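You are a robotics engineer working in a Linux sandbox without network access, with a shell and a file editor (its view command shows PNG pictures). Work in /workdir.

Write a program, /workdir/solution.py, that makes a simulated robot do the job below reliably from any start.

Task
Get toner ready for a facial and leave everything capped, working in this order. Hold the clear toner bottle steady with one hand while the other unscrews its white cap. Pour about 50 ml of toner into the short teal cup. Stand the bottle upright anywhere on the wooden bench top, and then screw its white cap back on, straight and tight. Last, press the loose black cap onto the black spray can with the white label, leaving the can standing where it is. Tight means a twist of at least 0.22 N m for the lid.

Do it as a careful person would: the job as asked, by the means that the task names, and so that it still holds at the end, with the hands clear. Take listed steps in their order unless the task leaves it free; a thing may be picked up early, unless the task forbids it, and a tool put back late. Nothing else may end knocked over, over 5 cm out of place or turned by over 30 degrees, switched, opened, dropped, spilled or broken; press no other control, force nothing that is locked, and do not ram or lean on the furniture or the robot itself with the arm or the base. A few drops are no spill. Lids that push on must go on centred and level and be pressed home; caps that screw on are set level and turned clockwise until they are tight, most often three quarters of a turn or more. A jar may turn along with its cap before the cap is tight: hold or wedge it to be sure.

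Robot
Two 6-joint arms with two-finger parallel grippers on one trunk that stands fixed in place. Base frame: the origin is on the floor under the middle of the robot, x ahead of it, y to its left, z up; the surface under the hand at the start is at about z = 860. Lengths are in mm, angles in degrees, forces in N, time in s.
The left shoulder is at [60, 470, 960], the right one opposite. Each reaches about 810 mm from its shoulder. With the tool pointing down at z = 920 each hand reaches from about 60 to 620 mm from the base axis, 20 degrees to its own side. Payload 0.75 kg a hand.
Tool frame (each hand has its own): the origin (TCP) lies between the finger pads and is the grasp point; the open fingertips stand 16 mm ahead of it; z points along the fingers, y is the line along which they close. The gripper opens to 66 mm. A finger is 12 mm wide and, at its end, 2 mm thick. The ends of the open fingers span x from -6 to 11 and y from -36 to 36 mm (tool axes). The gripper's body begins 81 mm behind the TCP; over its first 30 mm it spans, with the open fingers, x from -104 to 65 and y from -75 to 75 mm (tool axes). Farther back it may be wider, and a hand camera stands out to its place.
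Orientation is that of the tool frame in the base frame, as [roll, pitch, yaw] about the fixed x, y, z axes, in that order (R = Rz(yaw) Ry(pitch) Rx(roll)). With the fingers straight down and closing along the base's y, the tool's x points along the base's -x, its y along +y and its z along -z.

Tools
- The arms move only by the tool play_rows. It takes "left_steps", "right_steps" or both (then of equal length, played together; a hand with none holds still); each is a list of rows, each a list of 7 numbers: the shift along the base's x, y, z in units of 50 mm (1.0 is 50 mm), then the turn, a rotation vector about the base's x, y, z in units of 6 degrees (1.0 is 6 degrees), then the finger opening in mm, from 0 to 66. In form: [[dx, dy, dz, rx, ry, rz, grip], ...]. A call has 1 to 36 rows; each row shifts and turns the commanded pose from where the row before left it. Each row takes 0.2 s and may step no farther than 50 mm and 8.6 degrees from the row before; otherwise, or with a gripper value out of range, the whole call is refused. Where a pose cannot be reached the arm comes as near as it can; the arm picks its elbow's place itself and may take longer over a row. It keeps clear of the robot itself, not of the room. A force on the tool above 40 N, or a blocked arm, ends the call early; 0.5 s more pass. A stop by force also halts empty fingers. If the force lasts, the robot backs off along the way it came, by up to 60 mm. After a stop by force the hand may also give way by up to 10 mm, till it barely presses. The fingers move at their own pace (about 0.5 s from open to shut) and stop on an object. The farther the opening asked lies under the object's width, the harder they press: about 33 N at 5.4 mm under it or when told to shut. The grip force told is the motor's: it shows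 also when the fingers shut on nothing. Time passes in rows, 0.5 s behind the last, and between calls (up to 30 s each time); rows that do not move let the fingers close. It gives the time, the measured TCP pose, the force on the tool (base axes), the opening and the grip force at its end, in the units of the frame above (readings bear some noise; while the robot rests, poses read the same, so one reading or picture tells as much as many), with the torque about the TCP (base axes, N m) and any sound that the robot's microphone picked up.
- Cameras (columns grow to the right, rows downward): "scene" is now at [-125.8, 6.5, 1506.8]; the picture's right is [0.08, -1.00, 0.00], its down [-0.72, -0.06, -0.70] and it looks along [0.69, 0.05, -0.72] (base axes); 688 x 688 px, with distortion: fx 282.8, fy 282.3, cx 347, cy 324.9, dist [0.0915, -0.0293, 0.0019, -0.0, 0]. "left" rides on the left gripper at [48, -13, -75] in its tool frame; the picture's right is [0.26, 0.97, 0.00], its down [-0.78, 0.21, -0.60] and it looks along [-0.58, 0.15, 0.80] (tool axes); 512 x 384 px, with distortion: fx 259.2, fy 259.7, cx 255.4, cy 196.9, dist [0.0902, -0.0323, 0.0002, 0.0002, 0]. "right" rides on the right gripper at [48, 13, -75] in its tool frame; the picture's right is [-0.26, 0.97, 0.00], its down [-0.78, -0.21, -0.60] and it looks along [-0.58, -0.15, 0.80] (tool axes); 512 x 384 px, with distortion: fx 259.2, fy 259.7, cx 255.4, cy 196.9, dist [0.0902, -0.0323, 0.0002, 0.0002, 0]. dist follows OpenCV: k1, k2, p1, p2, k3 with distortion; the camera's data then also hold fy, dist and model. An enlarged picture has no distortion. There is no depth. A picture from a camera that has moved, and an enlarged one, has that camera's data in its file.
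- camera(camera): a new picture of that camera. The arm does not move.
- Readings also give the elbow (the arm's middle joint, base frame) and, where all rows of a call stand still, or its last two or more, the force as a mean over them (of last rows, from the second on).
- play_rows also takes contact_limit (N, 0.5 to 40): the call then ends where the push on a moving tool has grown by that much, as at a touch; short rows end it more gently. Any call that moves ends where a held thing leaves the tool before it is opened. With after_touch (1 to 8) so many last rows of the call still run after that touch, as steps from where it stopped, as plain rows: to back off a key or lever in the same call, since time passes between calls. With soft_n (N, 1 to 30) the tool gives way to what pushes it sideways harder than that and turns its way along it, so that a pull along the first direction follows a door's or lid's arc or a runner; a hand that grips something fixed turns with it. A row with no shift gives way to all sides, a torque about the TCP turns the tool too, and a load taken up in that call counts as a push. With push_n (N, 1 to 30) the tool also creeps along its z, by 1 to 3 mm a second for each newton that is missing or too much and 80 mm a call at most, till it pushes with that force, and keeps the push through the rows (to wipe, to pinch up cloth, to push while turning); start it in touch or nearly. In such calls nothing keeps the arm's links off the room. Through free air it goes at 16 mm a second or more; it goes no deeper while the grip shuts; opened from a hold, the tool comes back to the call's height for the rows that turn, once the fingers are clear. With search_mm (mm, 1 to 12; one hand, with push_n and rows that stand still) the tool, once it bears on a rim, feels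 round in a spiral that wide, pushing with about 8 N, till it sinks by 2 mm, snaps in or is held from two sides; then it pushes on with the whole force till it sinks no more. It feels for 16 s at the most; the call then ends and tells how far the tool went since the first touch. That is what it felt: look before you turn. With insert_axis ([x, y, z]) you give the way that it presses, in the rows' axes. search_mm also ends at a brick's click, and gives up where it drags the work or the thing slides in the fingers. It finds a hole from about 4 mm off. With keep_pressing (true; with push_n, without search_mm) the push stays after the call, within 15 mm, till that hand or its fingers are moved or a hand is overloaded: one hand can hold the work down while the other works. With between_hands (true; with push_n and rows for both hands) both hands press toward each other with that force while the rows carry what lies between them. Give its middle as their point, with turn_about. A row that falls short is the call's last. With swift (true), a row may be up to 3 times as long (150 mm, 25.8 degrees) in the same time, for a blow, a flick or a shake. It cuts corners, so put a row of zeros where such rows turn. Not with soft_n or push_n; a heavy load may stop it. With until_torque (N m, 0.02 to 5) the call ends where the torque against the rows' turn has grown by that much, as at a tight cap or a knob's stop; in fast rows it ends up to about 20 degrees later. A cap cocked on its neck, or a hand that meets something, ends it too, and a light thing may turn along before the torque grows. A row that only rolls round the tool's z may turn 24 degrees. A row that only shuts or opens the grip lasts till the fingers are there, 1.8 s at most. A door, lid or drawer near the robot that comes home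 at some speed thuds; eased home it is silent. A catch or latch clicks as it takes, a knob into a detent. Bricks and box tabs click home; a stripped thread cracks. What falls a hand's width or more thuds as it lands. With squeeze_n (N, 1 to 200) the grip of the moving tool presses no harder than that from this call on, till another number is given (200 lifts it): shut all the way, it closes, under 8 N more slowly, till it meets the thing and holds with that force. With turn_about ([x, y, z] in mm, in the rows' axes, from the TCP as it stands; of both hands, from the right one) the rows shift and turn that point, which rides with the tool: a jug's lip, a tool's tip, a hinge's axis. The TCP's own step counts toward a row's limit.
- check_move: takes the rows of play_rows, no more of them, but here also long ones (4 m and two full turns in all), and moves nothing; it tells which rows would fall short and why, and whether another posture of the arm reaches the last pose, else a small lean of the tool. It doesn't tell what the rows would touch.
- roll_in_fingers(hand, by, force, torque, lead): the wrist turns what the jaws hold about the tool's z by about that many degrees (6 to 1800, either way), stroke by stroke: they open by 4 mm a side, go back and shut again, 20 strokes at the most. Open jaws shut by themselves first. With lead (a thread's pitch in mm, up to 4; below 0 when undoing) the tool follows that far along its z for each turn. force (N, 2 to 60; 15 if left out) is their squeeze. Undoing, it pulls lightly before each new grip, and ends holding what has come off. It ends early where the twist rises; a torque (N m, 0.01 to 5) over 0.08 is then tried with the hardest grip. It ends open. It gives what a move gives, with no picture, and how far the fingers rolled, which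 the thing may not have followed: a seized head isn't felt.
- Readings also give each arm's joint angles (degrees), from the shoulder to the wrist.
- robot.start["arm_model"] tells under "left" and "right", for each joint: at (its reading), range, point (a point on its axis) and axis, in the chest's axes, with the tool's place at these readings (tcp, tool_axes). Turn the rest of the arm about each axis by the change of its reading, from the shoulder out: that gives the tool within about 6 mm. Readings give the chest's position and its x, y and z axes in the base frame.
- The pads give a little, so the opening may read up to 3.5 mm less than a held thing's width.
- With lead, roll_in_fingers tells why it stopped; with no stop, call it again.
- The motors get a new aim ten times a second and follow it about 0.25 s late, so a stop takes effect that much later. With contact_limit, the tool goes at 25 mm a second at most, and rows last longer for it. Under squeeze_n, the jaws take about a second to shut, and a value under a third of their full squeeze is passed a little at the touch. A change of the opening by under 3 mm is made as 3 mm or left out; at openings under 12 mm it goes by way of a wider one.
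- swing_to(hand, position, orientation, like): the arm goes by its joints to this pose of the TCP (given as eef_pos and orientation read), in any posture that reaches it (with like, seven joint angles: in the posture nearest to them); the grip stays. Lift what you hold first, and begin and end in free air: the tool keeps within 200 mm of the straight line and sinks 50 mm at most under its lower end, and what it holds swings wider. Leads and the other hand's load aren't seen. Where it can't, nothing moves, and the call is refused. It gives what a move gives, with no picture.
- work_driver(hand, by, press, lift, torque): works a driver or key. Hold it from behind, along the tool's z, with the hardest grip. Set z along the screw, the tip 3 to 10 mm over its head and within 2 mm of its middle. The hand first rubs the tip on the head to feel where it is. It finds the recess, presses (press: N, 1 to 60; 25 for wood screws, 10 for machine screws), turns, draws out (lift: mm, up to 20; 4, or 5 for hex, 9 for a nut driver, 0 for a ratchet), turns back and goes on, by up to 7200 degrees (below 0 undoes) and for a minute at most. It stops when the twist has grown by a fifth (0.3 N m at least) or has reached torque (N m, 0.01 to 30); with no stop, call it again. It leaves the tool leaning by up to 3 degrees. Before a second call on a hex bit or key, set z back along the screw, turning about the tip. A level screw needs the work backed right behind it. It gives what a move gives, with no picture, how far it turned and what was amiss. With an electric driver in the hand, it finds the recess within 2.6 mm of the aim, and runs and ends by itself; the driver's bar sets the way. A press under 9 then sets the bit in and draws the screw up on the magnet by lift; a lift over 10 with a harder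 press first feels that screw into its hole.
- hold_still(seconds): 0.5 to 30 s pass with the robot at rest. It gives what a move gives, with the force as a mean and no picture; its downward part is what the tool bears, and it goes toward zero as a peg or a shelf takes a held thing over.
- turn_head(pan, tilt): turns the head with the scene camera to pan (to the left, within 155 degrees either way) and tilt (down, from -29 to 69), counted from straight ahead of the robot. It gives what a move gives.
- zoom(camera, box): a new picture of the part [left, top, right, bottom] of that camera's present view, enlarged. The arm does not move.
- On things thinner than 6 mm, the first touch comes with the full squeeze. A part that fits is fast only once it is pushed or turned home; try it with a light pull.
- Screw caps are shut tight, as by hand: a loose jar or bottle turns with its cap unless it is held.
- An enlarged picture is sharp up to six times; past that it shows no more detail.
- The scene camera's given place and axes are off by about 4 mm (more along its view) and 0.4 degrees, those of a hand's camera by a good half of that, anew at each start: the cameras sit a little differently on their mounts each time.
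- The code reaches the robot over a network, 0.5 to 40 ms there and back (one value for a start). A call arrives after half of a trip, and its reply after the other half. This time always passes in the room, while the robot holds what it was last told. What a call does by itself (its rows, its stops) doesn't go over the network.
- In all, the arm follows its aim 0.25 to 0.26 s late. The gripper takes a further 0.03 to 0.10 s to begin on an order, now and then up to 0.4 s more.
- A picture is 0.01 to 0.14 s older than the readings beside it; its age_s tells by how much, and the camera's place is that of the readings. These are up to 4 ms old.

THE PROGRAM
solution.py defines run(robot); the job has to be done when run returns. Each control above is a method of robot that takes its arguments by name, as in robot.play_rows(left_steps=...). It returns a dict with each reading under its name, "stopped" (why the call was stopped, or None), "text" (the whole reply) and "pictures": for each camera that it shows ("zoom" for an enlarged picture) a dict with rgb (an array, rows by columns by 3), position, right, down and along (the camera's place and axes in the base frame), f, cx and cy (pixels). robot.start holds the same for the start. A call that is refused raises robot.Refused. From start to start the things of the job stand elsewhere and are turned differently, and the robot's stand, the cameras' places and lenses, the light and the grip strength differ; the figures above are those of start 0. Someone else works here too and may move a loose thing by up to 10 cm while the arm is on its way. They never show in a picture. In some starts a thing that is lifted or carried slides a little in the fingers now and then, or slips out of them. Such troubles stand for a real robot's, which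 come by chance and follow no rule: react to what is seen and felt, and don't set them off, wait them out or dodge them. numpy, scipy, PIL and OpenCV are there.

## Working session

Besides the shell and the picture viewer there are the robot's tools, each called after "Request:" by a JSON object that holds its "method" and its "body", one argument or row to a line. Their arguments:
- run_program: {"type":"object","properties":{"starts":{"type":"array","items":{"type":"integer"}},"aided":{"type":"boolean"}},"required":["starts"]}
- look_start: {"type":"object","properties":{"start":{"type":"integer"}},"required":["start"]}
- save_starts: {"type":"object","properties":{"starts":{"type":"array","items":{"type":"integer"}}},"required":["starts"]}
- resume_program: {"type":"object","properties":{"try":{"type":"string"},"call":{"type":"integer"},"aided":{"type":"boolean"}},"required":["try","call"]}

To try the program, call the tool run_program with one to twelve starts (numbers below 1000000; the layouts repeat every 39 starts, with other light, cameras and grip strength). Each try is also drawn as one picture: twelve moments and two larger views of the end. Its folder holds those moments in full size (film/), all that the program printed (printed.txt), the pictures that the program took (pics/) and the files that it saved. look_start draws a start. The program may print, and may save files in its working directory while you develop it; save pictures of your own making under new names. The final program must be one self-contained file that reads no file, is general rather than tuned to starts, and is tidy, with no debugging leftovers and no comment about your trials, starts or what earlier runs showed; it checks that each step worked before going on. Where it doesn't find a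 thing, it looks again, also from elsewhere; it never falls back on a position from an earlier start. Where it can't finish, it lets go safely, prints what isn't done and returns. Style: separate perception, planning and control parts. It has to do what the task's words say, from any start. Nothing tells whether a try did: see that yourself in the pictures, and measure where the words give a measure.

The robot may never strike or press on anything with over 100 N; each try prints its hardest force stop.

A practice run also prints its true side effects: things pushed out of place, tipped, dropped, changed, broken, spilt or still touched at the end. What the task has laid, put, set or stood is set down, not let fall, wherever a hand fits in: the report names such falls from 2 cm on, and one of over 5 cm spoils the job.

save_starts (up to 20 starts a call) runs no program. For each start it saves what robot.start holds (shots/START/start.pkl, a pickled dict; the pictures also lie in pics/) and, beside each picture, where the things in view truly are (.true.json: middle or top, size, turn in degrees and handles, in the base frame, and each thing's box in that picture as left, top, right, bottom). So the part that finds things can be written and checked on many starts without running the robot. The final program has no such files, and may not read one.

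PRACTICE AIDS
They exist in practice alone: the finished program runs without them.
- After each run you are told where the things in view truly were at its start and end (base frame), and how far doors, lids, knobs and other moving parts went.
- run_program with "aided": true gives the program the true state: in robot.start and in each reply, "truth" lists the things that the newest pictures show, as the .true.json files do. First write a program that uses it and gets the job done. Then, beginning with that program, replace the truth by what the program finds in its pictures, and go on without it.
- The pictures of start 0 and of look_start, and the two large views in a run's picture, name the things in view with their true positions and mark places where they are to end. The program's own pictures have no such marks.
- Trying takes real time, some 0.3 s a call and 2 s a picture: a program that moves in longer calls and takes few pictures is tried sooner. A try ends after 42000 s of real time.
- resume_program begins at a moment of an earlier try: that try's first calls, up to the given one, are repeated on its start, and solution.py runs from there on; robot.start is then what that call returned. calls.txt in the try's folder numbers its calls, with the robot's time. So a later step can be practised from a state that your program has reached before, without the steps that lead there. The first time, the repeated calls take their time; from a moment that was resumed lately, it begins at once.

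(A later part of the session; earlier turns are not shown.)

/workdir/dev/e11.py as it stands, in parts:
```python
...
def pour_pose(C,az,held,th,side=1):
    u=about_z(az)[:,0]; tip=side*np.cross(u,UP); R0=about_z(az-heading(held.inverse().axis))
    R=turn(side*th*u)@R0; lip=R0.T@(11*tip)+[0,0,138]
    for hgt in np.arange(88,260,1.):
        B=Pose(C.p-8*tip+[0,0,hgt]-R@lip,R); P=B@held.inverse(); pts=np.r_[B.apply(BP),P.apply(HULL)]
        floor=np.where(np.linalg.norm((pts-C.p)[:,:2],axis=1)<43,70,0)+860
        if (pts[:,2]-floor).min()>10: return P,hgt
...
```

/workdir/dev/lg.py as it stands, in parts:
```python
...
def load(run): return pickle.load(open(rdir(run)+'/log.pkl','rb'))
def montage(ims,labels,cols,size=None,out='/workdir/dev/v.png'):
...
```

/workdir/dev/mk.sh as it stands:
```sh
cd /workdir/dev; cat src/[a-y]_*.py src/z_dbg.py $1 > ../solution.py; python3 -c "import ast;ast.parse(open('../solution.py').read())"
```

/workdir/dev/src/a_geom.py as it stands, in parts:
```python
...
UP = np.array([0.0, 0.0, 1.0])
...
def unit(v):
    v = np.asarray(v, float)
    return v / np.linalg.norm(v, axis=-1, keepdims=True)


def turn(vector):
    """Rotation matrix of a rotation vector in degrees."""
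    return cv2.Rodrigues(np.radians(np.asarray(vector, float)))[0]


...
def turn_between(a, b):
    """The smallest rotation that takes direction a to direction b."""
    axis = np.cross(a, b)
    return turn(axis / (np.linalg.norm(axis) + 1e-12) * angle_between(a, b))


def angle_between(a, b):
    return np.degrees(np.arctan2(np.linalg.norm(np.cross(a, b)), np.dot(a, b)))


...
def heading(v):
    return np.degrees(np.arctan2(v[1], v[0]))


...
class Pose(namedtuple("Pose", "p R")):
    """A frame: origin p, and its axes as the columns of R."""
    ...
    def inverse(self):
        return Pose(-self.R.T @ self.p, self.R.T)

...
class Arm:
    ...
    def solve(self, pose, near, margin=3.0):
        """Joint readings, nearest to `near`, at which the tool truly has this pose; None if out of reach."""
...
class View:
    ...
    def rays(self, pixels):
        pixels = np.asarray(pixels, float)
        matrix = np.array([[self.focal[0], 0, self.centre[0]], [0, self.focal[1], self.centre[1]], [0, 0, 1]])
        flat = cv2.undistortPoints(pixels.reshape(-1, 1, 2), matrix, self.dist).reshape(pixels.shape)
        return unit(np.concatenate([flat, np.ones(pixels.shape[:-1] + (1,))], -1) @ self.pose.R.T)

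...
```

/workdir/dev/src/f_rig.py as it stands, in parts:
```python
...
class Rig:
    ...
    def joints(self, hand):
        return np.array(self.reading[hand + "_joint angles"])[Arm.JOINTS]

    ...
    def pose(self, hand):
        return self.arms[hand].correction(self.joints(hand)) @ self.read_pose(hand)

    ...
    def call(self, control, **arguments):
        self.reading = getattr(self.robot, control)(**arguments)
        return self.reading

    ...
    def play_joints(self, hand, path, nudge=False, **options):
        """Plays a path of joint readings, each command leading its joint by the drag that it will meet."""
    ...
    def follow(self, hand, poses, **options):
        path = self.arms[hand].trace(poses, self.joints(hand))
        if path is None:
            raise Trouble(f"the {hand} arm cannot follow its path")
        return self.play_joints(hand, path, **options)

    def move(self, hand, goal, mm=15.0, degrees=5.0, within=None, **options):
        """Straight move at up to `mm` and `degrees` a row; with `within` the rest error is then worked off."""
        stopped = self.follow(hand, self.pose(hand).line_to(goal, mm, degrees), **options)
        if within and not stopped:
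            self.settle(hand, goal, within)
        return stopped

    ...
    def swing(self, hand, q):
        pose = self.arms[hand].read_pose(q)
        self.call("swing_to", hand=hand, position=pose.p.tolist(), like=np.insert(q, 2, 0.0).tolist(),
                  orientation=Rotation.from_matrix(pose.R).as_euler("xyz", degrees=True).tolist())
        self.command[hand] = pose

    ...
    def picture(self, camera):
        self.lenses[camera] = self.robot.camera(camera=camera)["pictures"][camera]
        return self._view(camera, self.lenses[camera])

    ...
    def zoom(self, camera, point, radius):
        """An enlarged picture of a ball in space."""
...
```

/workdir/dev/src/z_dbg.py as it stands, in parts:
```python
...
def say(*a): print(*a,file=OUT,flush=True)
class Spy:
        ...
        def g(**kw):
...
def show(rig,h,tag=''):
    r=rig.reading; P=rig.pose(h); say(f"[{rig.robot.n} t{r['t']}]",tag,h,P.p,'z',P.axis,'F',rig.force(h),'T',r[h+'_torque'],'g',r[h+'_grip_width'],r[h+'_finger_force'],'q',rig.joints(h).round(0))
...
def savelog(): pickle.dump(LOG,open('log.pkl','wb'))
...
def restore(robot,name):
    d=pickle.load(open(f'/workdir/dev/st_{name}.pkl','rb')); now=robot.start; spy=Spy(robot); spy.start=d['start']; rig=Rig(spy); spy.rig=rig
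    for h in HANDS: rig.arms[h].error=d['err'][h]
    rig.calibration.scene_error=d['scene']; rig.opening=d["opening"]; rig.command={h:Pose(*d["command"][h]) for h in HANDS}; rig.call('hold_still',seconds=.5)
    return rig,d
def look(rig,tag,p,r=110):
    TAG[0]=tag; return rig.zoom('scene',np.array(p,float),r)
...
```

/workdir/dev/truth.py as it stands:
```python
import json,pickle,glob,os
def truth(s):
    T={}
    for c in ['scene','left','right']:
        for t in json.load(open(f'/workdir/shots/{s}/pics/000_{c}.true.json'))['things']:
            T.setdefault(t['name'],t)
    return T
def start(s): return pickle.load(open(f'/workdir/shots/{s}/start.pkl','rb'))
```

View /workdir/dev/v1.png

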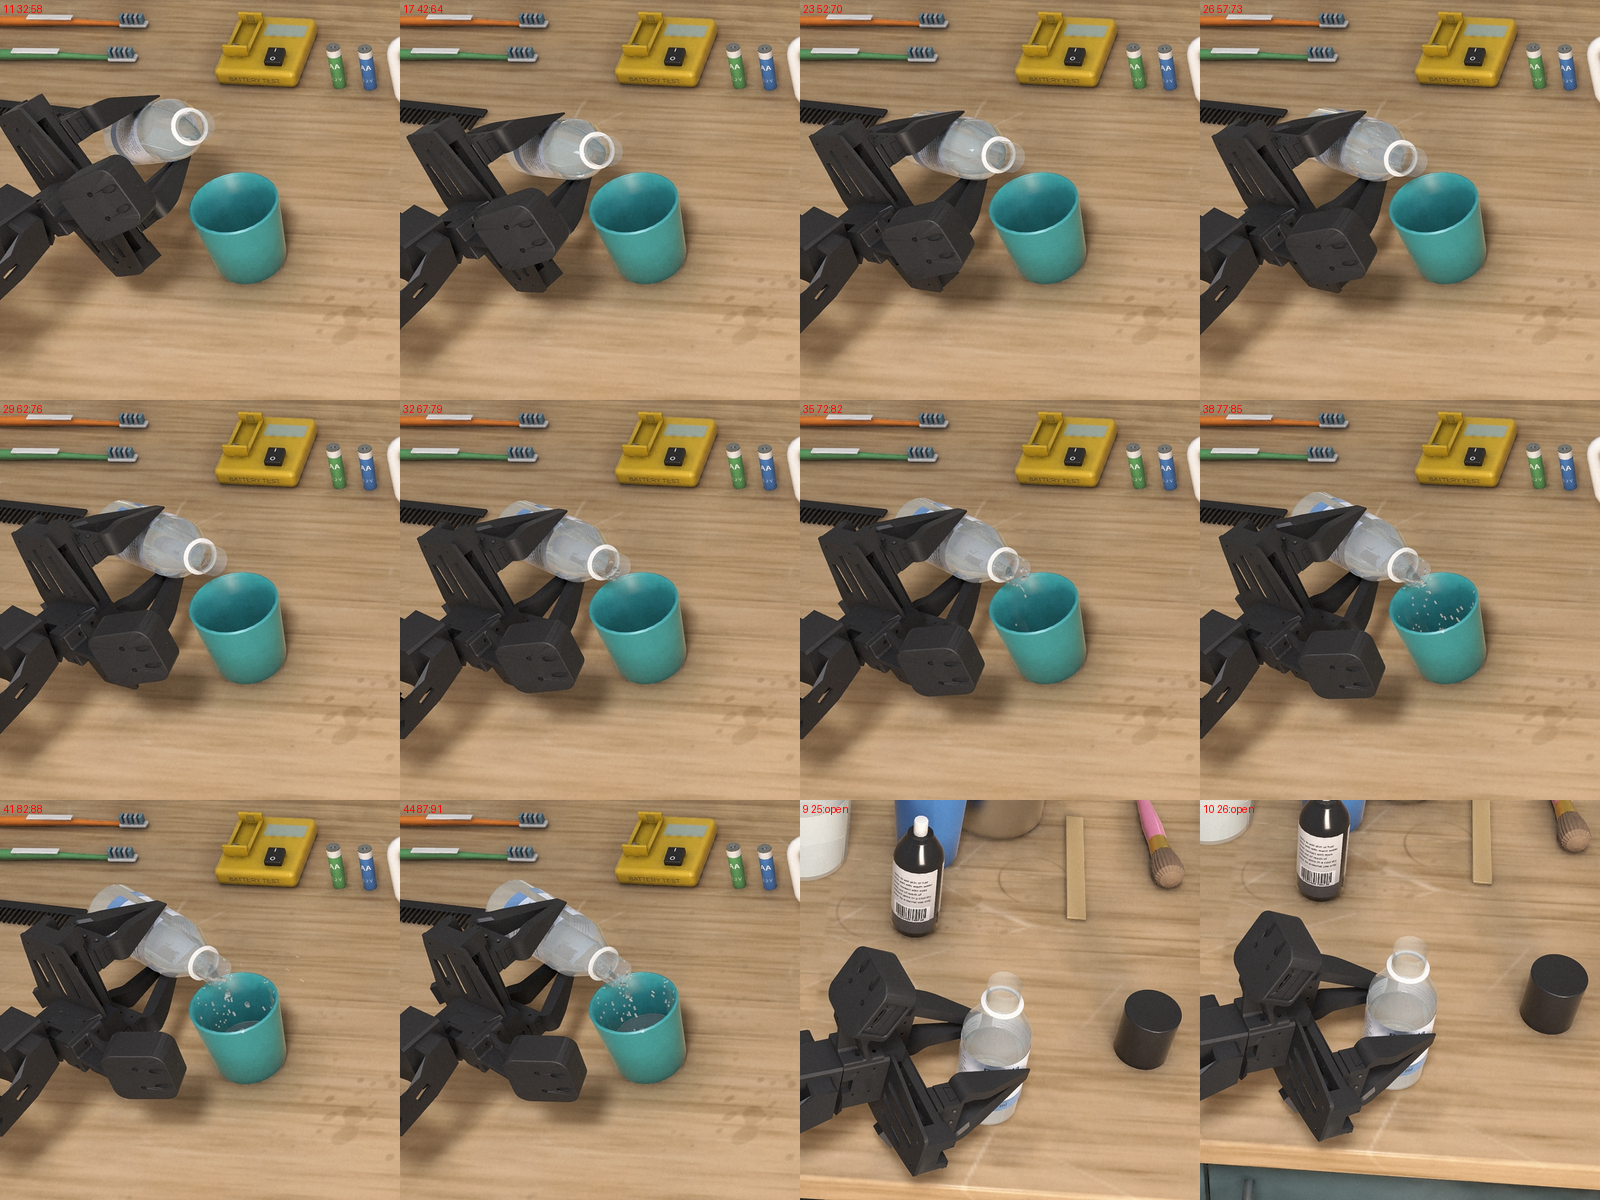

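View /workdir/dev/v.png

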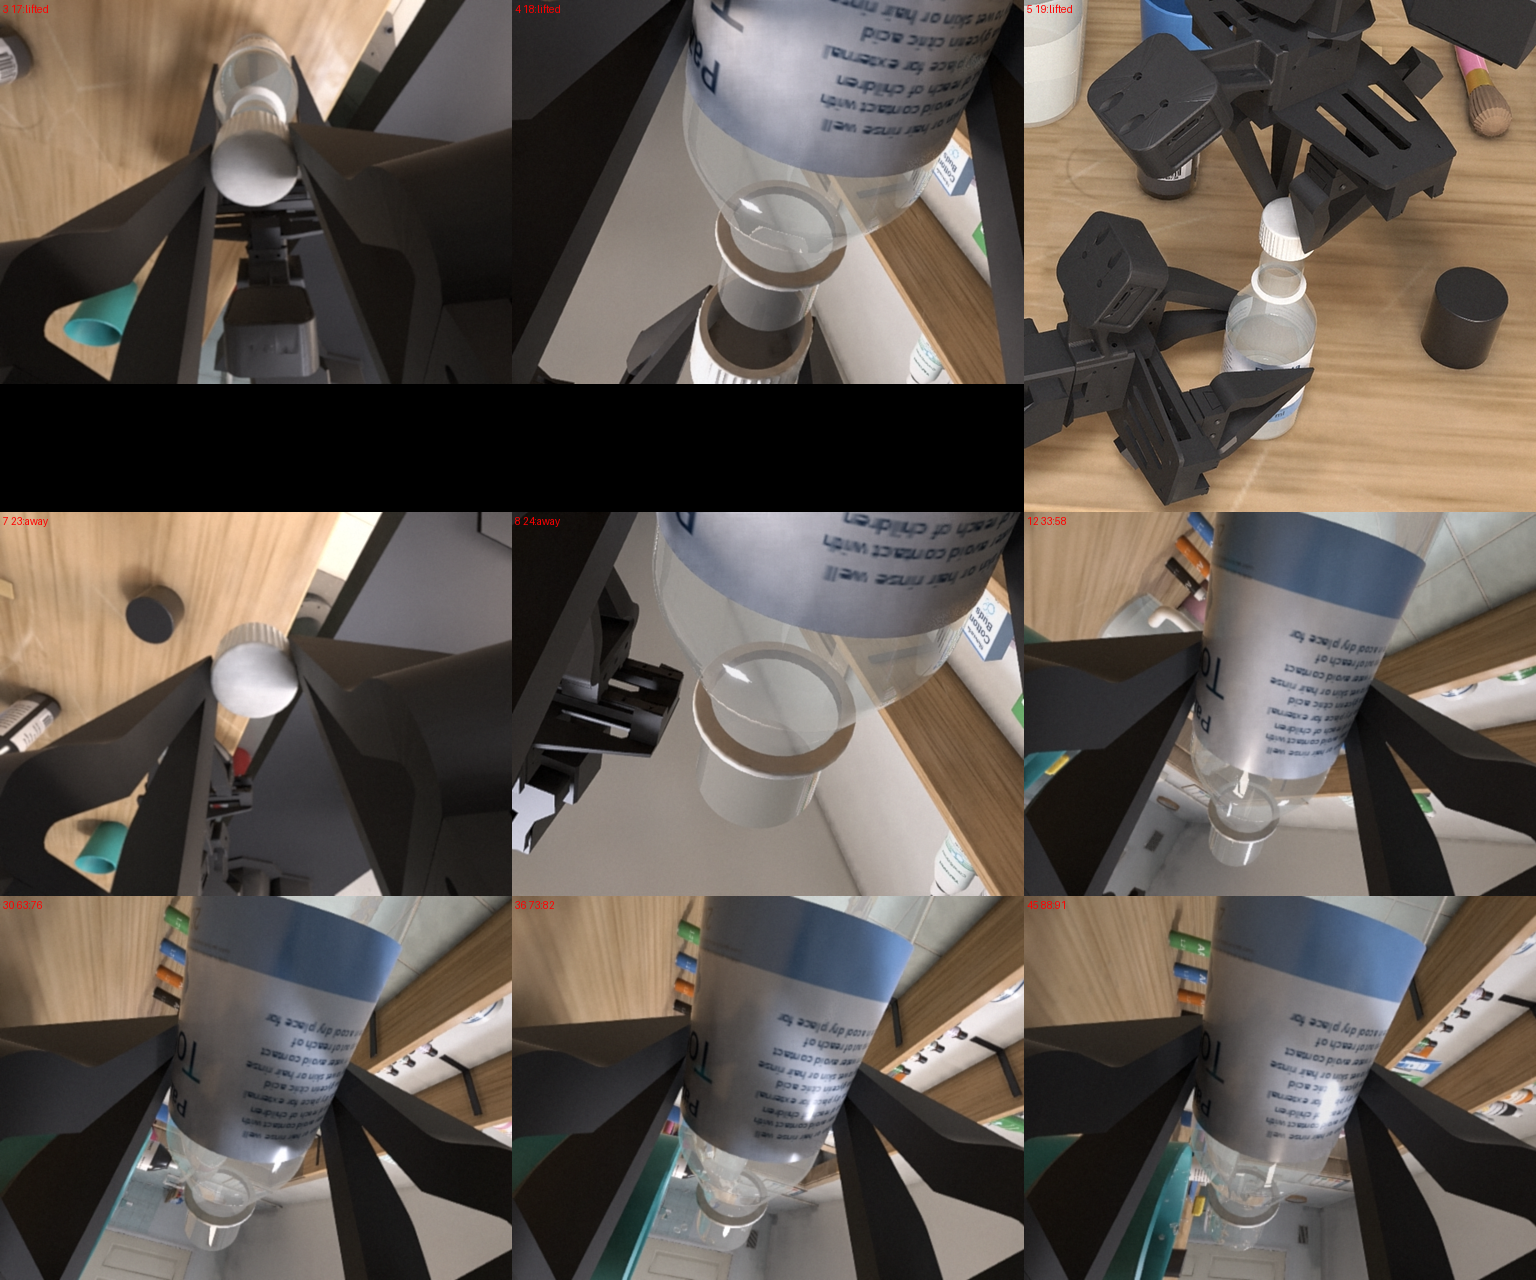

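```bash
cd /workdir/dev; python3 - <<'E'
from dv import *
L=load(15)
ims=[];lab=[]
for i in (29,32,35,38,41,44):
    im=L[i]['pic']['rgb']; h=im.shape[0]; print(im.shape); ims.append(im[int(.2*h):int(.75*h),int(.25*h):int(.8*h)]); lab.append(L[i]['tag'])
montage(ims,lab,3,560)
E
```

```text
(688, 688, 3)
(688, 688, 3)
(688, 688, 3)
(688, 688, 3)
(688, 688, 3)
(688, 688, 3)
```

View /workdir/dev/v.png

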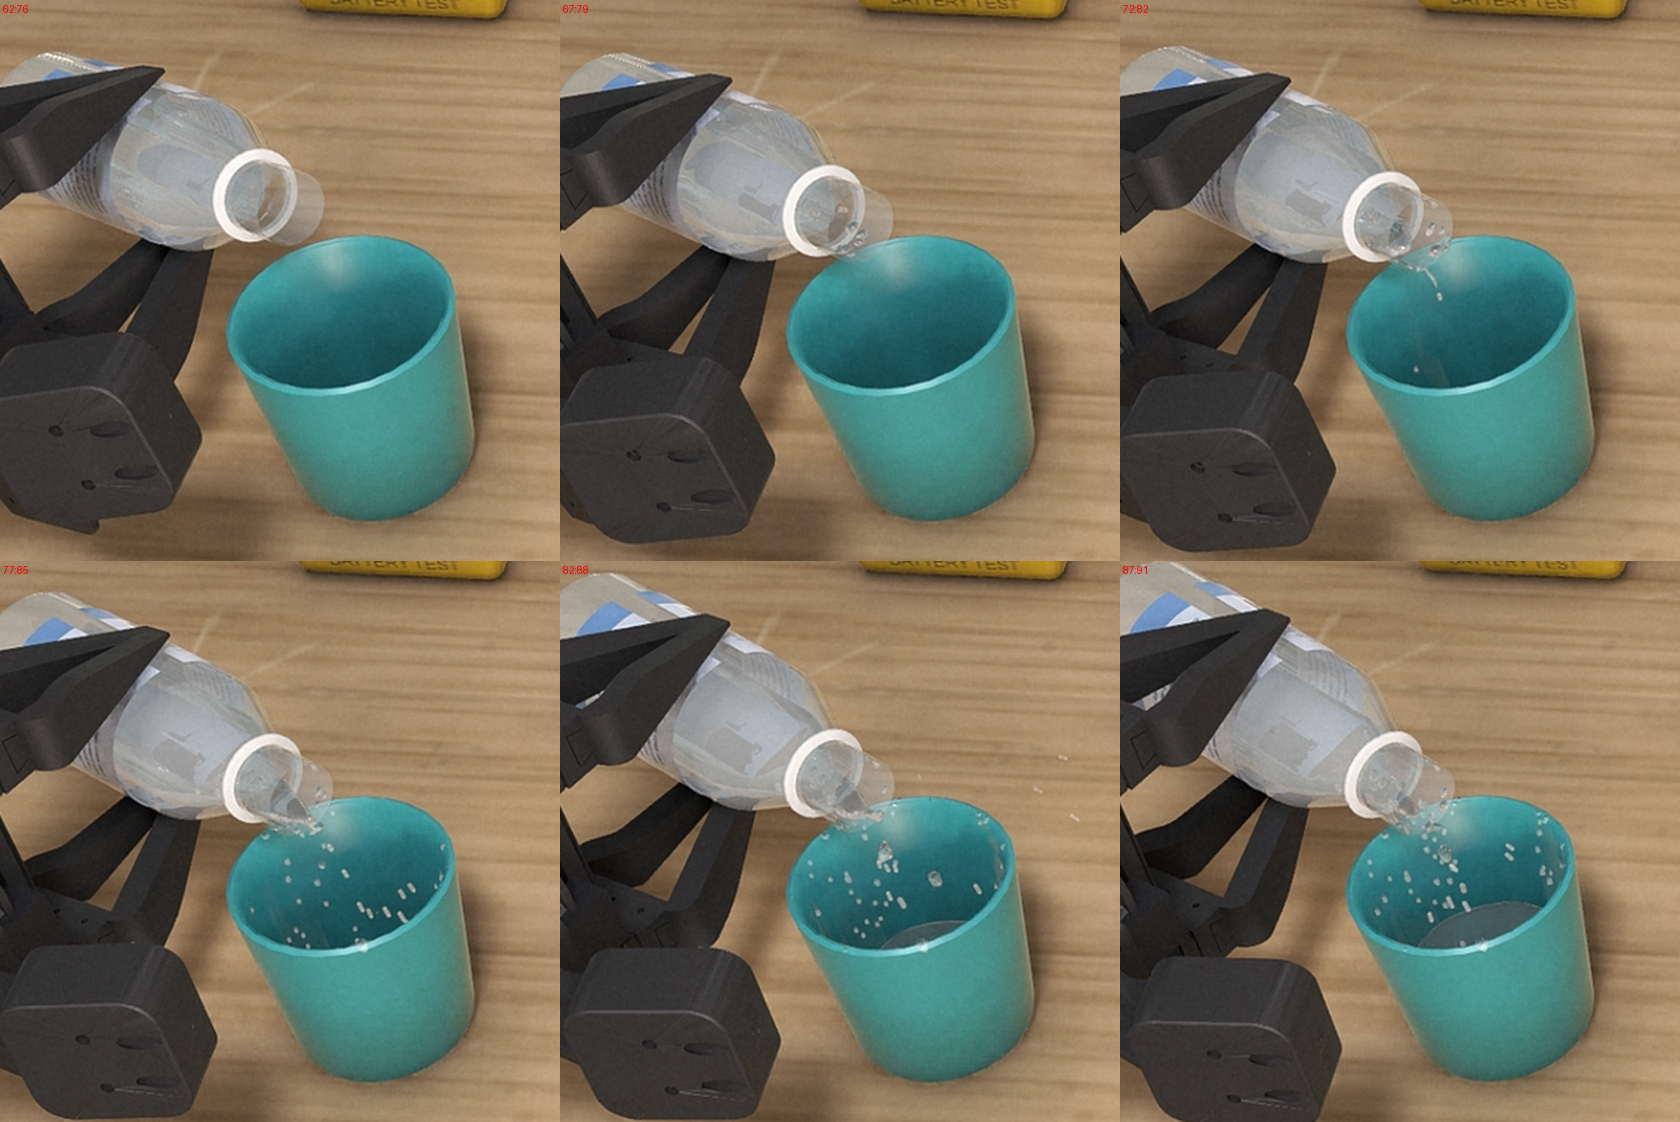

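```bash
cd /workdir/dev; python3 - <<'E'
from dv import *
from truth import truth,start
for s in range(39):
    T=truth(s); g=lambda n:np.array(T[n]['centre'][:2]) if n in T else np.array([np.nan]*2)
    c=g('mixing cup'); b=g('toner bottle'); k=g('deodorant can'); p=g('deodorant can cap')
    print(s,'bot',b,'cup',c,'can',k,'cap',p,'| cup dL %.0f dR %.0f elev %.0f'%(np.hypot(*(c-[60,470])),np.hypot(*(c-[60,-470])),np.degrees(np.arctan2(575,np.hypot(*(c-[-130,0]))))),'bot dL %.0f'%np.hypot(*(b-[60,470])),'can dL %.0f dR %.0f'%(np.hypot(*(k-[60,470])),np.hypot(*(k-[60,-470]))))
E
sed -n '1,/^def run/p' e11.py | sed '$d' > pourlib.py
cat pourlib.py > e12.py; cat >> e12.py <<'E'
def aim(rig,h,eye,target,pixel,spin):
    lens=rig.lens(h); mount=rig.pose(h).inverse()@lens.pose; ray=lens.pose.R.T@lens.rays(np.array([pixel],float))[0]
    w=unit(target-eye); R=turn(spin*w)@turn_between(lens.pose.R@ray,w)@lens.pose.R
    return Pose(eye,R)@mount.inverse()
def run(robot):
    rig,d=restore(robot,'tilt0'); T=d['T']; L=rig.arms['left']; A=rig.arms['right']; held=Pose(*d['held']); C=Pose(*d['C']); W=Pose(*d['W'])
    try:
        az=heading(C.p-L.shoulder)-5; best=None
        for back in range(90,200,10):
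            eye=C.p+[0,0,290]+back*unit((A.shoulder-C.p)*[1,1,0])
            for spin in range(-180,180,15):
                P=aim(rig,'right',eye,C.p+[0,0,40],(150,70),spin); q=A.solve(P,rig.joints('right'))
                if q is not None and abs(q[4])>15 and best is None: best=q; say(back,spin,q,P.p,P.axis)
        rig.swing('right',best); TAG[0]='empty'; rig.picture('right'); rig.zoom('right',C.p+[0,0,45],55); look(rig,'empty',C.p+[0,0,40],50)
        rig.follow('left',[pour_pose(C,az,held,th)[0] for th in range(58,75,2)])
        for th in (78,81,84,87,90,93,97,102,108):
            P,hgt=pour_pose(C,az,held,th); rig.move('left',P,degrees=1)
            for w in (0,2,4,10):
                if w: rig.call('hold_still',seconds=w)
                TAG[0]=f'{angle_between((rig.pose("left")@held).axis,UP):.1f} t{rig.reading["t"]}'; rig.zoom('right',C.p+[0,0,45],55)
            look(rig,f'{th}',C.p+[0,0,40],50)
    finally: savelog()
E
sh mk.sh e12.py
```

```text
0 bot [351.  89.] cup [410. 291.] can [512. -11.] cap [ 380. -200.] | cup dL 393 dR 838 elev 43 bot dL 479 can dL 660 dR 644
1 bot [343.  37.] cup [534. 366.] can [491. -76.] cap [ 430. -150.] | cup dL 485 dR 961 elev 37 bot dL 517 can dL 696 dR 584
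2 bot [336. 114.] cup [401. 425.] can [367. -35.] cap [ 380. -150.] | cup dL 344 dR 958 elev 40 bot dL 450 can dL 591 dR 532
3 bot [382.  18.] cup [545. 415.] can [456. -57.] cap [ 380. -150.] | cup dL 488 dR 1009 elev 36 bot dL 555 can dL 659 dR 572
4 bot [481. 150.] cup [444. 264.] can [364.  12.] cap [ 380. -150.] | cup dL 436 dR 828 elev 42 bot dL 529 can dL 550 dR 570
5 bot [446. 130.] cup [354. 326.] can [436.  17.] cap [ 380. -150.] | cup dL 327 dR 849 elev 45 bot dL 514 can dL 589 dR 615
6 bot [357. 171.] cup [602. 412.] can [504.  82.] cap [nan nan] | cup dL 545 dR 1035 elev 34 bot dL 421 can dL 590 dR 708
7 bot [291.  43.] cup [402. 399.] can [513.  18.] cap [ 380. -150.] | cup dL 349 dR 934 elev 41 bot dL 485 can dL 640 dR 666
8 bot [382.  11.] cup [545. 309.] can [307. -38.] cap [ 380. -200.] | cup dL 511 dR 918 elev 38 bot dL 561 can dL 565 dR 498
9 bot [401.   0.] cup [604. 396.] can [ 361. -169.] cap [ 430. -150.] | cup dL 549 dR 1023 elev 35 bot dL 581 can dL 706 dR 426
10 bot [330. 107.] cup [435. 252.] can [350.  35.] cap [ 380. -150.] | cup dL 434 dR 814 elev 43 bot dL 452 can dL 523 dR 582
11 bot [348. 251.] cup [500. 383.] can [476.  61.] cap [nan nan] | cup dL 449 dR 960 elev 38 bot dL 362 can dL 583 dR 675
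12 bot [324. 124.] cup [351. 451.] can [432. 161.] cap [nan nan] | cup dL 292 dR 966 elev 41 bot dL 435 can dL 484 dR 732
13 bot [355. 175.] cup [488. 422.] can [293. -13.] cap [380. -50.] | cup dL 431 dR 989 elev 38 bot dL 417 can dL 536 dR 513
14 bot [470.  48.] cup [512. 272.] can [561.  27.] cap [ 430. -100.] | cup dL 493 dR 869 elev 40 bot dL 588 can dL 669 dR 706
15 bot [454. 210.] cup [400. 380.] can [573.  31.] cap [ 430. -150.] | cup dL 352 dR 915 elev 41 bot dL 472 can dL 675 dR 717
16 bot [389.  15.] cup [416. 238.] can [557. -67.] cap [ 380. -150.] | cup dL 425 dR 792 elev 44 bot dL 561 can dL 732 dR 640
17 bot [443.  89.] cup [408. 331.] can [385.   8.] cap [ 380. -100.] | cup dL 375 dR 873 elev 42 bot dL 540 can dL 565 dR 578
18 bot [446.  71.] cup [368. 408.] can [370.  20.] cap [ 430. -150.] | cup dL 314 dR 930 elev 42 bot dL 555 can dL 546 dR 580
19 bot [275. 181.] cup [464. 439.] can [492. 157.] cap [nan nan] | cup dL 405 dR 995 elev 38 bot dL 360 can dL 533 dR 761
20 bot [399. 110.] cup [535. 366.] can [464.  22.] cap [ 380. -100.] | cup dL 486 dR 962 elev 37 bot dL 494 can dL 603 dR 637
21 bot [325. 266.] cup [312. 416.] can [470.  92.] cap [nan nan] | cup dL 258 dR 921 elev 43 bot dL 334 can dL 558 dR 696
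22 bot [302. 182.] cup [369. 339.] can [427.  50.] cap [ 380. -150.] | cup dL 336 dR 866 elev 44 bot dL 376 can dL 558 dR 636
23 bot [425. 265.] cup [572. 338.] can [479. -16.] cap [ 380. -150.] | cup dL 529 dR 957 elev 36 bot dL 419 can dL 642 dR 618
24 bot [373. 184.] cup [627. 331.] can [424.  57.] cap [ 430. -150.] | cup dL 584 dR 981 elev 35 bot dL 424 can dL 551 dR 640
25 bot [330.  25.] cup [338. 179.] can [435. -96.] cap [ 380. -200.] | cup dL 402 dR 706 elev 49 bot dL 521 can dL 679 dR 530
26 bot [316. 267.] cup [548. 460.] can [386.  31.] cap [nan nan] | cup dL 488 dR 1050 elev 35 bot dL 327 can dL 547 dR 598
27 bot [396. 188.] cup [383. 299.] can [456.  62.] cap [ 380. -100.] | cup dL 365 dR 834 elev 44 bot dL 439 can dL 569 dR 663
28 bot [333. 244.] cup [519. 396.] can [ 492. -140.] cap [ 380. -150.] | cup dL 465 dR 980 elev 37 bot dL 354 can dL 747 dR 544
29 bot [371. 163.] cup [557. 372.] can [466. -96.] cap [ 380. -150.] | cup dL 507 dR 978 elev 36 bot dL 437 can dL 697 dR 552
30 bot [325.  -2.] cup [459. 471.] can [443. -38.] cap [ 380. -150.] | cup dL 399 dR 1022 elev 37 bot dL 541 can dL 636 dR 577
31 bot [471. 191.] cup [520. 457.] can [318.  15.] cap [nan nan] | cup dL 460 dR 1035 elev 36 bot dL 497 can dL 523 dR 549
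32 bot [338. 190.] cup [523. 435.] can [ 460. -145.] cap [ 380. -150.] | cup dL 464 dR 1017 elev 36 bot dL 395 can dL 734 dR 515
33 bot [277. 138.] cup [423. 197.] can [296. -42.] cap [ 380. -150.] | cup dL 454 dR 759 elev 44 bot dL 397 can dL 564 dR 489
34 bot [404.  76.] cup [413. 370.] can [ 304. -155.] cap [ 380. -150.] | cup dL 367 dR 911 elev 41 bot dL 523 can dL 671 dR 398
35 bot [327. 189.] cup [531. 325.] can [499. -20.] cap [ 430. -150.] | cup dL 493 dR 924 elev 38 bot dL 388 can dL 658 dR 629
36 bot [283.  87.] cup [477. 336.] can [442. -65.] cap [ 380. -200.] | cup dL 438 dR 907 elev 40 bot dL 443 can dL 657 dR 557
37 bot [366. 170.] cup [538. 336.] can [ 549. -102.] cap [ 380. -200.] | cup dL 496 dR 937 elev 38 bot dL 429 can dL 753 dR 612
38 bot [454.  33.] cup [430. 251.] can [377. -26.] cap [ 380. -200.] | cup dL 430 dR 810 elev 43 bot dL 588 can dL 589 dR 546
```

Request:
{"method": "resume_program", "body": {
  "try": "015_start0",
  "call": 121,
  "aided": true
}}

```text
start 0: the program crashed; ended at 155 s after 2 calls; force stops 0; side effects: toner bottle tipped; toner bottle is still touched; toner bottle/cap is still touched; picture: runs/016_start0/film.png
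truly, at the start (base frame, mm): toner bottle middle [351.0, 89.0, 929.0], turned -66.0 degrees; mixing cup middle [410.0, 291.0, 895.0], turned -123.0 degrees; care bench top top [660.0, 70.0, 860.0], turned -90.0 degrees; deodorant can middle [512.0, -11.0, 921.0], turned 147.0 degrees; lid middle [351.0, 89.0, 992.0], turned -66.0 degrees; deodorant can cap middle [380.0, -200.0, 884.0], turned -90.0 degrees; measuring jug middle [596.0, 123.0, 920.0], turned -80.0 degrees; rinsing beaker middle [610.0, -20.0, 910.0], turned -90.0 degrees; battery middle [650.0, 169.0, 885.0], turned -90.0 degrees; battery middle [650.0, 201.0, 885.0], turned -90.0 degrees; wax spatula middle [600.0, -165.0, 861.0], turned -94.0 degrees; battery middle [650.0, 233.0, 885.0], turned -90.0 degrees; battery middle [650.0, 265.0, 885.0], turned -90.0 degrees
truly, at the end (base frame, mm): toner bottle middle [448.0, 351.0, 970.0], turned -39.0 degrees; mixing cup middle [410.0, 291.0, 895.0], turned -123.0 degrees; deodorant can middle [512.0, -11.0, 921.0], turned 147.0 degrees; lid middle [297.0, -274.0, 1075.0], turned 10.0 degrees; deodorant can cap middle [380.0, -200.0, 884.0], turned -90.0 degrees; battery tester switch middle [662.0, 332.0, 884.0], turned to -7.0 degrees (shut -7.0, open 7.0); battery middle [650.0, 265.0, 885.0], turned -90.0 degrees; battery middle [650.0, 233.0, 885.0], turned -90.0 degrees; battery tester middle [690.0, 350.0, 876.0], turned -90.0 degrees; battery middle [650.0, 169.0, 885.0], turned -90.0 degrees; measuring jug middle [596.0, 123.0, 920.0], turned -80.0 degrees; comb middle [582.0, 590.0, 862.0], turned -95.0 degrees; toothbrush middle [670.0, 582.0, 868.0], turned -87.0 degrees; toothbrush middle [730.0, 592.0, 868.0], turned -87.0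 degrees; wax spatula middle [600.0, -165.0, 861.0], turned -94.0 degrees; blush brush middle [639.0, -245.0, 874.0], turned -85.0 degrees
truly, parts that move: battery tester switch turns from -7 (shut) to 7 (open) degrees: -7 at the start, -7 to -7 on the way, -7 at the end
Traceback (most recent call last):
  File "solution.py", line 836, in run
    rig.swing('right',best); TAG[0]='empty'; rig.picture('right'); rig.zoom('right',C.p+[0,0,45],55); look(rig,'empty',C.p+[0,0,40],50)
    ~~~~~~~~~^^^^^^^^^^^^^^
  File "solution.py", line 720, in swing
    self.call("swing_to", hand=hand, position=pose.p.tolist(), like=np.insert(q, 2, 0.0).tolist(),
    ~~~~~~~~~^^^^^^^^^^^^^^^^^^^^^^^^^^^^^^^^^^^^^^^^^^^^^^^^^^^^^^^^^^^^^^^^^^^^^^^^^^^^^^^^^^^^^
  File "solution.py", line 661, in call
    self.reading = getattr(self.robot, control)(**arguments)
                   ~~~~~~~~~~~~~~~~~~~~~~~~~~~~^^^^^^^^^^^^^
  File "solution.py", line 770, in g
    s.n+=1; r=f(**kw)
              ~^^^^^^
Refused: it found no way there; nothing moved
```

```bash
cd /workdir/dev; cat ../runs/016*/dbg.txt; python3 lg.py 16; python3 lg.py 16 4 420 0 1 6 8 11 13 16 21 26 31 41 46
```

```text
170 -180 [ 61.42  44.29  33.63  -1.8   48.66 114.19] [ 396.48  156.76 1084.88] [ 0.43  0.71 -0.55]
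Traceback (most recent call last):
  File "/workdir/dev/lg.py", line 22, in <module>
    montage([L[i]['pic']['rgb'] for i in idx],[f"{i} {L[i]['tag']}" for i in idx],int(sys.argv[2]),int(sys.argv[3]) or None)
             ~^^^
IndexError: list index out of range
```

View /workdir/dev/v.png

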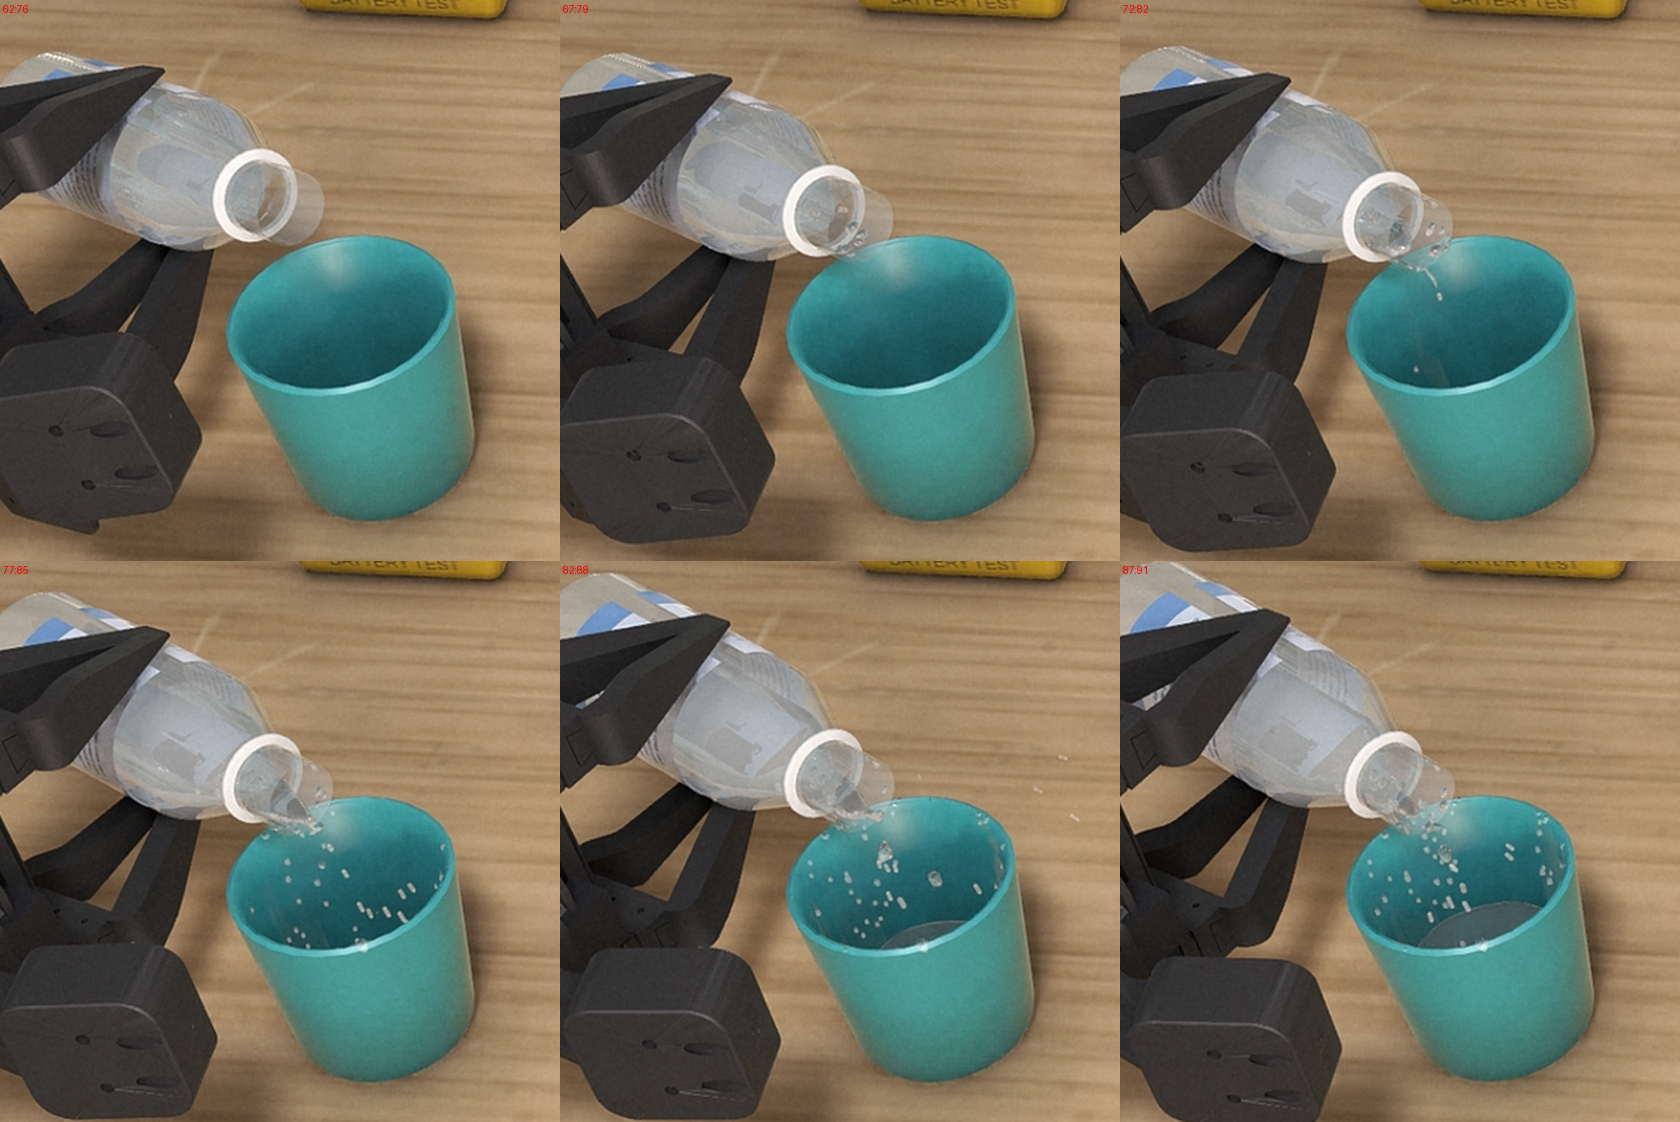

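```bash
cd /workdir/dev; python3 - <<'E'
s=open('e12.py').read()
s=s.replace("range(-180,180,15)","sorted(range(-180,180,15),key=abs)").replace("range(90,200,10)","range(170,260,10)").replace("[0,0,290]","[0,0,320]")
s=s.replace("rig.swing('right',best);","q0=rig.joints('right'); rig.play_joints('right',list(np.linspace(q0,best,40)[1:])); show(rig,'right');")
open('e12.py','w').write(s)
E
sh mk.sh e12.py
```

```text
(no output)
```

Request:
{"method": "resume_program", "body": {
  "try": "015_start0",
  "call": 121,
  "aided": true
}}

```text
start 0: the program ran to its end; ended at 338 s after 88 calls; force stops 0; side effects: toner bottle tipped; toner bottle is still touched; toner bottle/cap is still touched; picture: runs/017_start0/film.png
truly, at the start (base frame, mm): toner bottle middle [351.0, 89.0, 929.0], turned -66.0 degrees; mixing cup middle [410.0, 291.0, 895.0], turned -123.0 degrees; care bench top top [660.0, 70.0, 860.0], turned -90.0 degrees; deodorant can middle [512.0, -11.0, 921.0], turned 147.0 degrees; lid middle [351.0, 89.0, 992.0], turned -66.0 degrees; deodorant can cap middle [380.0, -200.0, 884.0], turned -90.0 degrees; measuring jug middle [596.0, 123.0, 920.0], turned -80.0 degrees; rinsing beaker middle [610.0, -20.0, 910.0], turned -90.0 degrees; battery middle [650.0, 169.0, 885.0], turned -90.0 degrees; battery middle [650.0, 201.0, 885.0], turned -90.0 degrees; wax spatula middle [600.0, -165.0, 861.0], turned -94.0 degrees; battery middle [650.0, 233.0, 885.0], turned -90.0 degrees; battery middle [650.0, 265.0, 885.0], turned -90.0 degrees
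truly, at the end (base frame, mm): toner bottle middle [447.0, 349.0, 984.0], turned -28.0 degrees; mixing cup middle [410.0, 291.0, 895.0], turned -123.0 degrees; deodorant can middle [512.0, -11.0, 921.0], turned 147.0 degrees; lid middle [376.0, 145.0, 1092.0], turned 149.0 degrees; battery tester switch middle [662.0, 332.0, 884.0], turned to -7.0 degrees (shut -7.0, open 7.0); battery middle [650.0, 265.0, 885.0], turned -90.0 degrees; battery tester bay spring contact middle [670.0, 374.0, 887.0], slid to -0.0 (shut 0.0, open 3.0); battery middle [650.0, 233.0, 885.0], turned -90.0 degrees; battery tester middle [690.0, 350.0, 876.0], turned -90.0 degrees; battery middle [650.0, 169.0, 885.0], turned -90.0 degrees; measuring jug middle [596.0, 123.0, 920.0], turned -80.0 degrees; comb middle [582.0, 590.0, 862.0], turned -95.0 degrees; toothbrush middle [670.0, 582.0, 868.0], turned -87.0 degrees; rinsing beaker middle [610.0, -20.0, 910.0], turned -90.0 degrees; toothbrush middle [730.0, 592.0, 868.0], turned -87.0 degrees; deodorant can cap middle [380.0, -200.0, 884.0], turned -90.0 degrees
truly, parts that move: battery tester switch turns from -7 (shut) to 7 (open) degrees: -7 at the start, -7 to -7 on the way, -7 at the end; ultraviolet steriliser start button slides from 0 (shut) to 3 (open) mm: -0 at the start, -0 to -0 on the way, -0 at the end; battery tester bay spring contact slides from 0 (shut) to 3 (open) mm: -0 at the start, -0 to -0 on the way, -0 at the end
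```

```bash
cd /workdir/dev; cat ../runs/017*/dbg.txt; python3 lg.py 17; python3 lg.py 17 4 420 0 1 6 8 11 13 16 21 26 31 41 46
```

```text
180 -150 [ 65.92  44.33  27.03 -16.83  63.95 152.29] [ 378.07  134.34 1103.32] [ 0.55  0.55 -0.63]
[3 t163.5]  right [ 377.91  134.29 1103.69] z [ 0.55  0.55 -0.63] F [ -9.9 -24.1  -8.4] T [-0.21, 0.21, -0.04] g 28.4 32.9 q [ 66.  44.  27. -16.  64. 152.]
0:right:4:empty 1:right_zoom:5:empty 2:scene_zoom:6:empty 3:right_zoom:9:77.9 t167.5 4:right_zoom:11:78.0 t170.1 5:right_zoom:13:78.1 t174.6 6:right_zoom:15:78.0 t185.2 7:scene_zoom:16:78 8:right_zoom:18:80.8 t186.6 9:right_zoom:20:80.8 t189.1 10:right_zoom:22:80.8 t193.7 11:right_zoom:24:80.9 t204.2 12:scene_zoom:25:81 13:right_zoom:27:83.8 t205.6 14:right_zoom:29:83.9 t208.2 15:right_zoom:31:84.0 t212.7 16:right_zoom:33:84.3 t223.3 17:scene_zoom:34:84 18:right_zoom:36:86.8 t224.5 19:right_zoom:38:86.9 t227.0 20:right_zoom:40:86.8 t231.6 21:right_zoom:42:86.7 t242.1 22:scene_zoom:43:87 23:right_zoom:45:89.9 t243.5 24:right_zoom:47:90.1 t246.1 25:right_zoom:49:90.1 t250.6 26:right_zoom:51:90.2 t261.2 27:scene_zoom:52:90 28:right_zoom:54:93.1 t262.4 29:right_zoom:56:93.1 t264.9 30:right_zoom:58:93.2 t269.5 31:right_zoom:60:93.2 t280.0 32:scene_zoom:61:93 33:right_zoom:63:96.9 t281.5 34:right_zoom:65:97.1 t284.1 35:right_zoom:67:97.1 t288.6 36:right_zoom:69:97.2 t299.2 37:scene_zoom:70:97 38:right_zoom:72:101.8 t300.8 39:right_zoom:74:102.1 t303.3 40:right_zoom:76:102.1 t307.9 41:right_zoom:78:102.1 t318.4 42:scene_zoom:79:102 43:right_zoom:81:108.0 t320.3 44:right_zoom:83:108.0 t322.8 45:right_zoom:85:108.1 t327.4 46:right_zoom:87:108.2 t337.9 47:scene_zoom:88:108
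```

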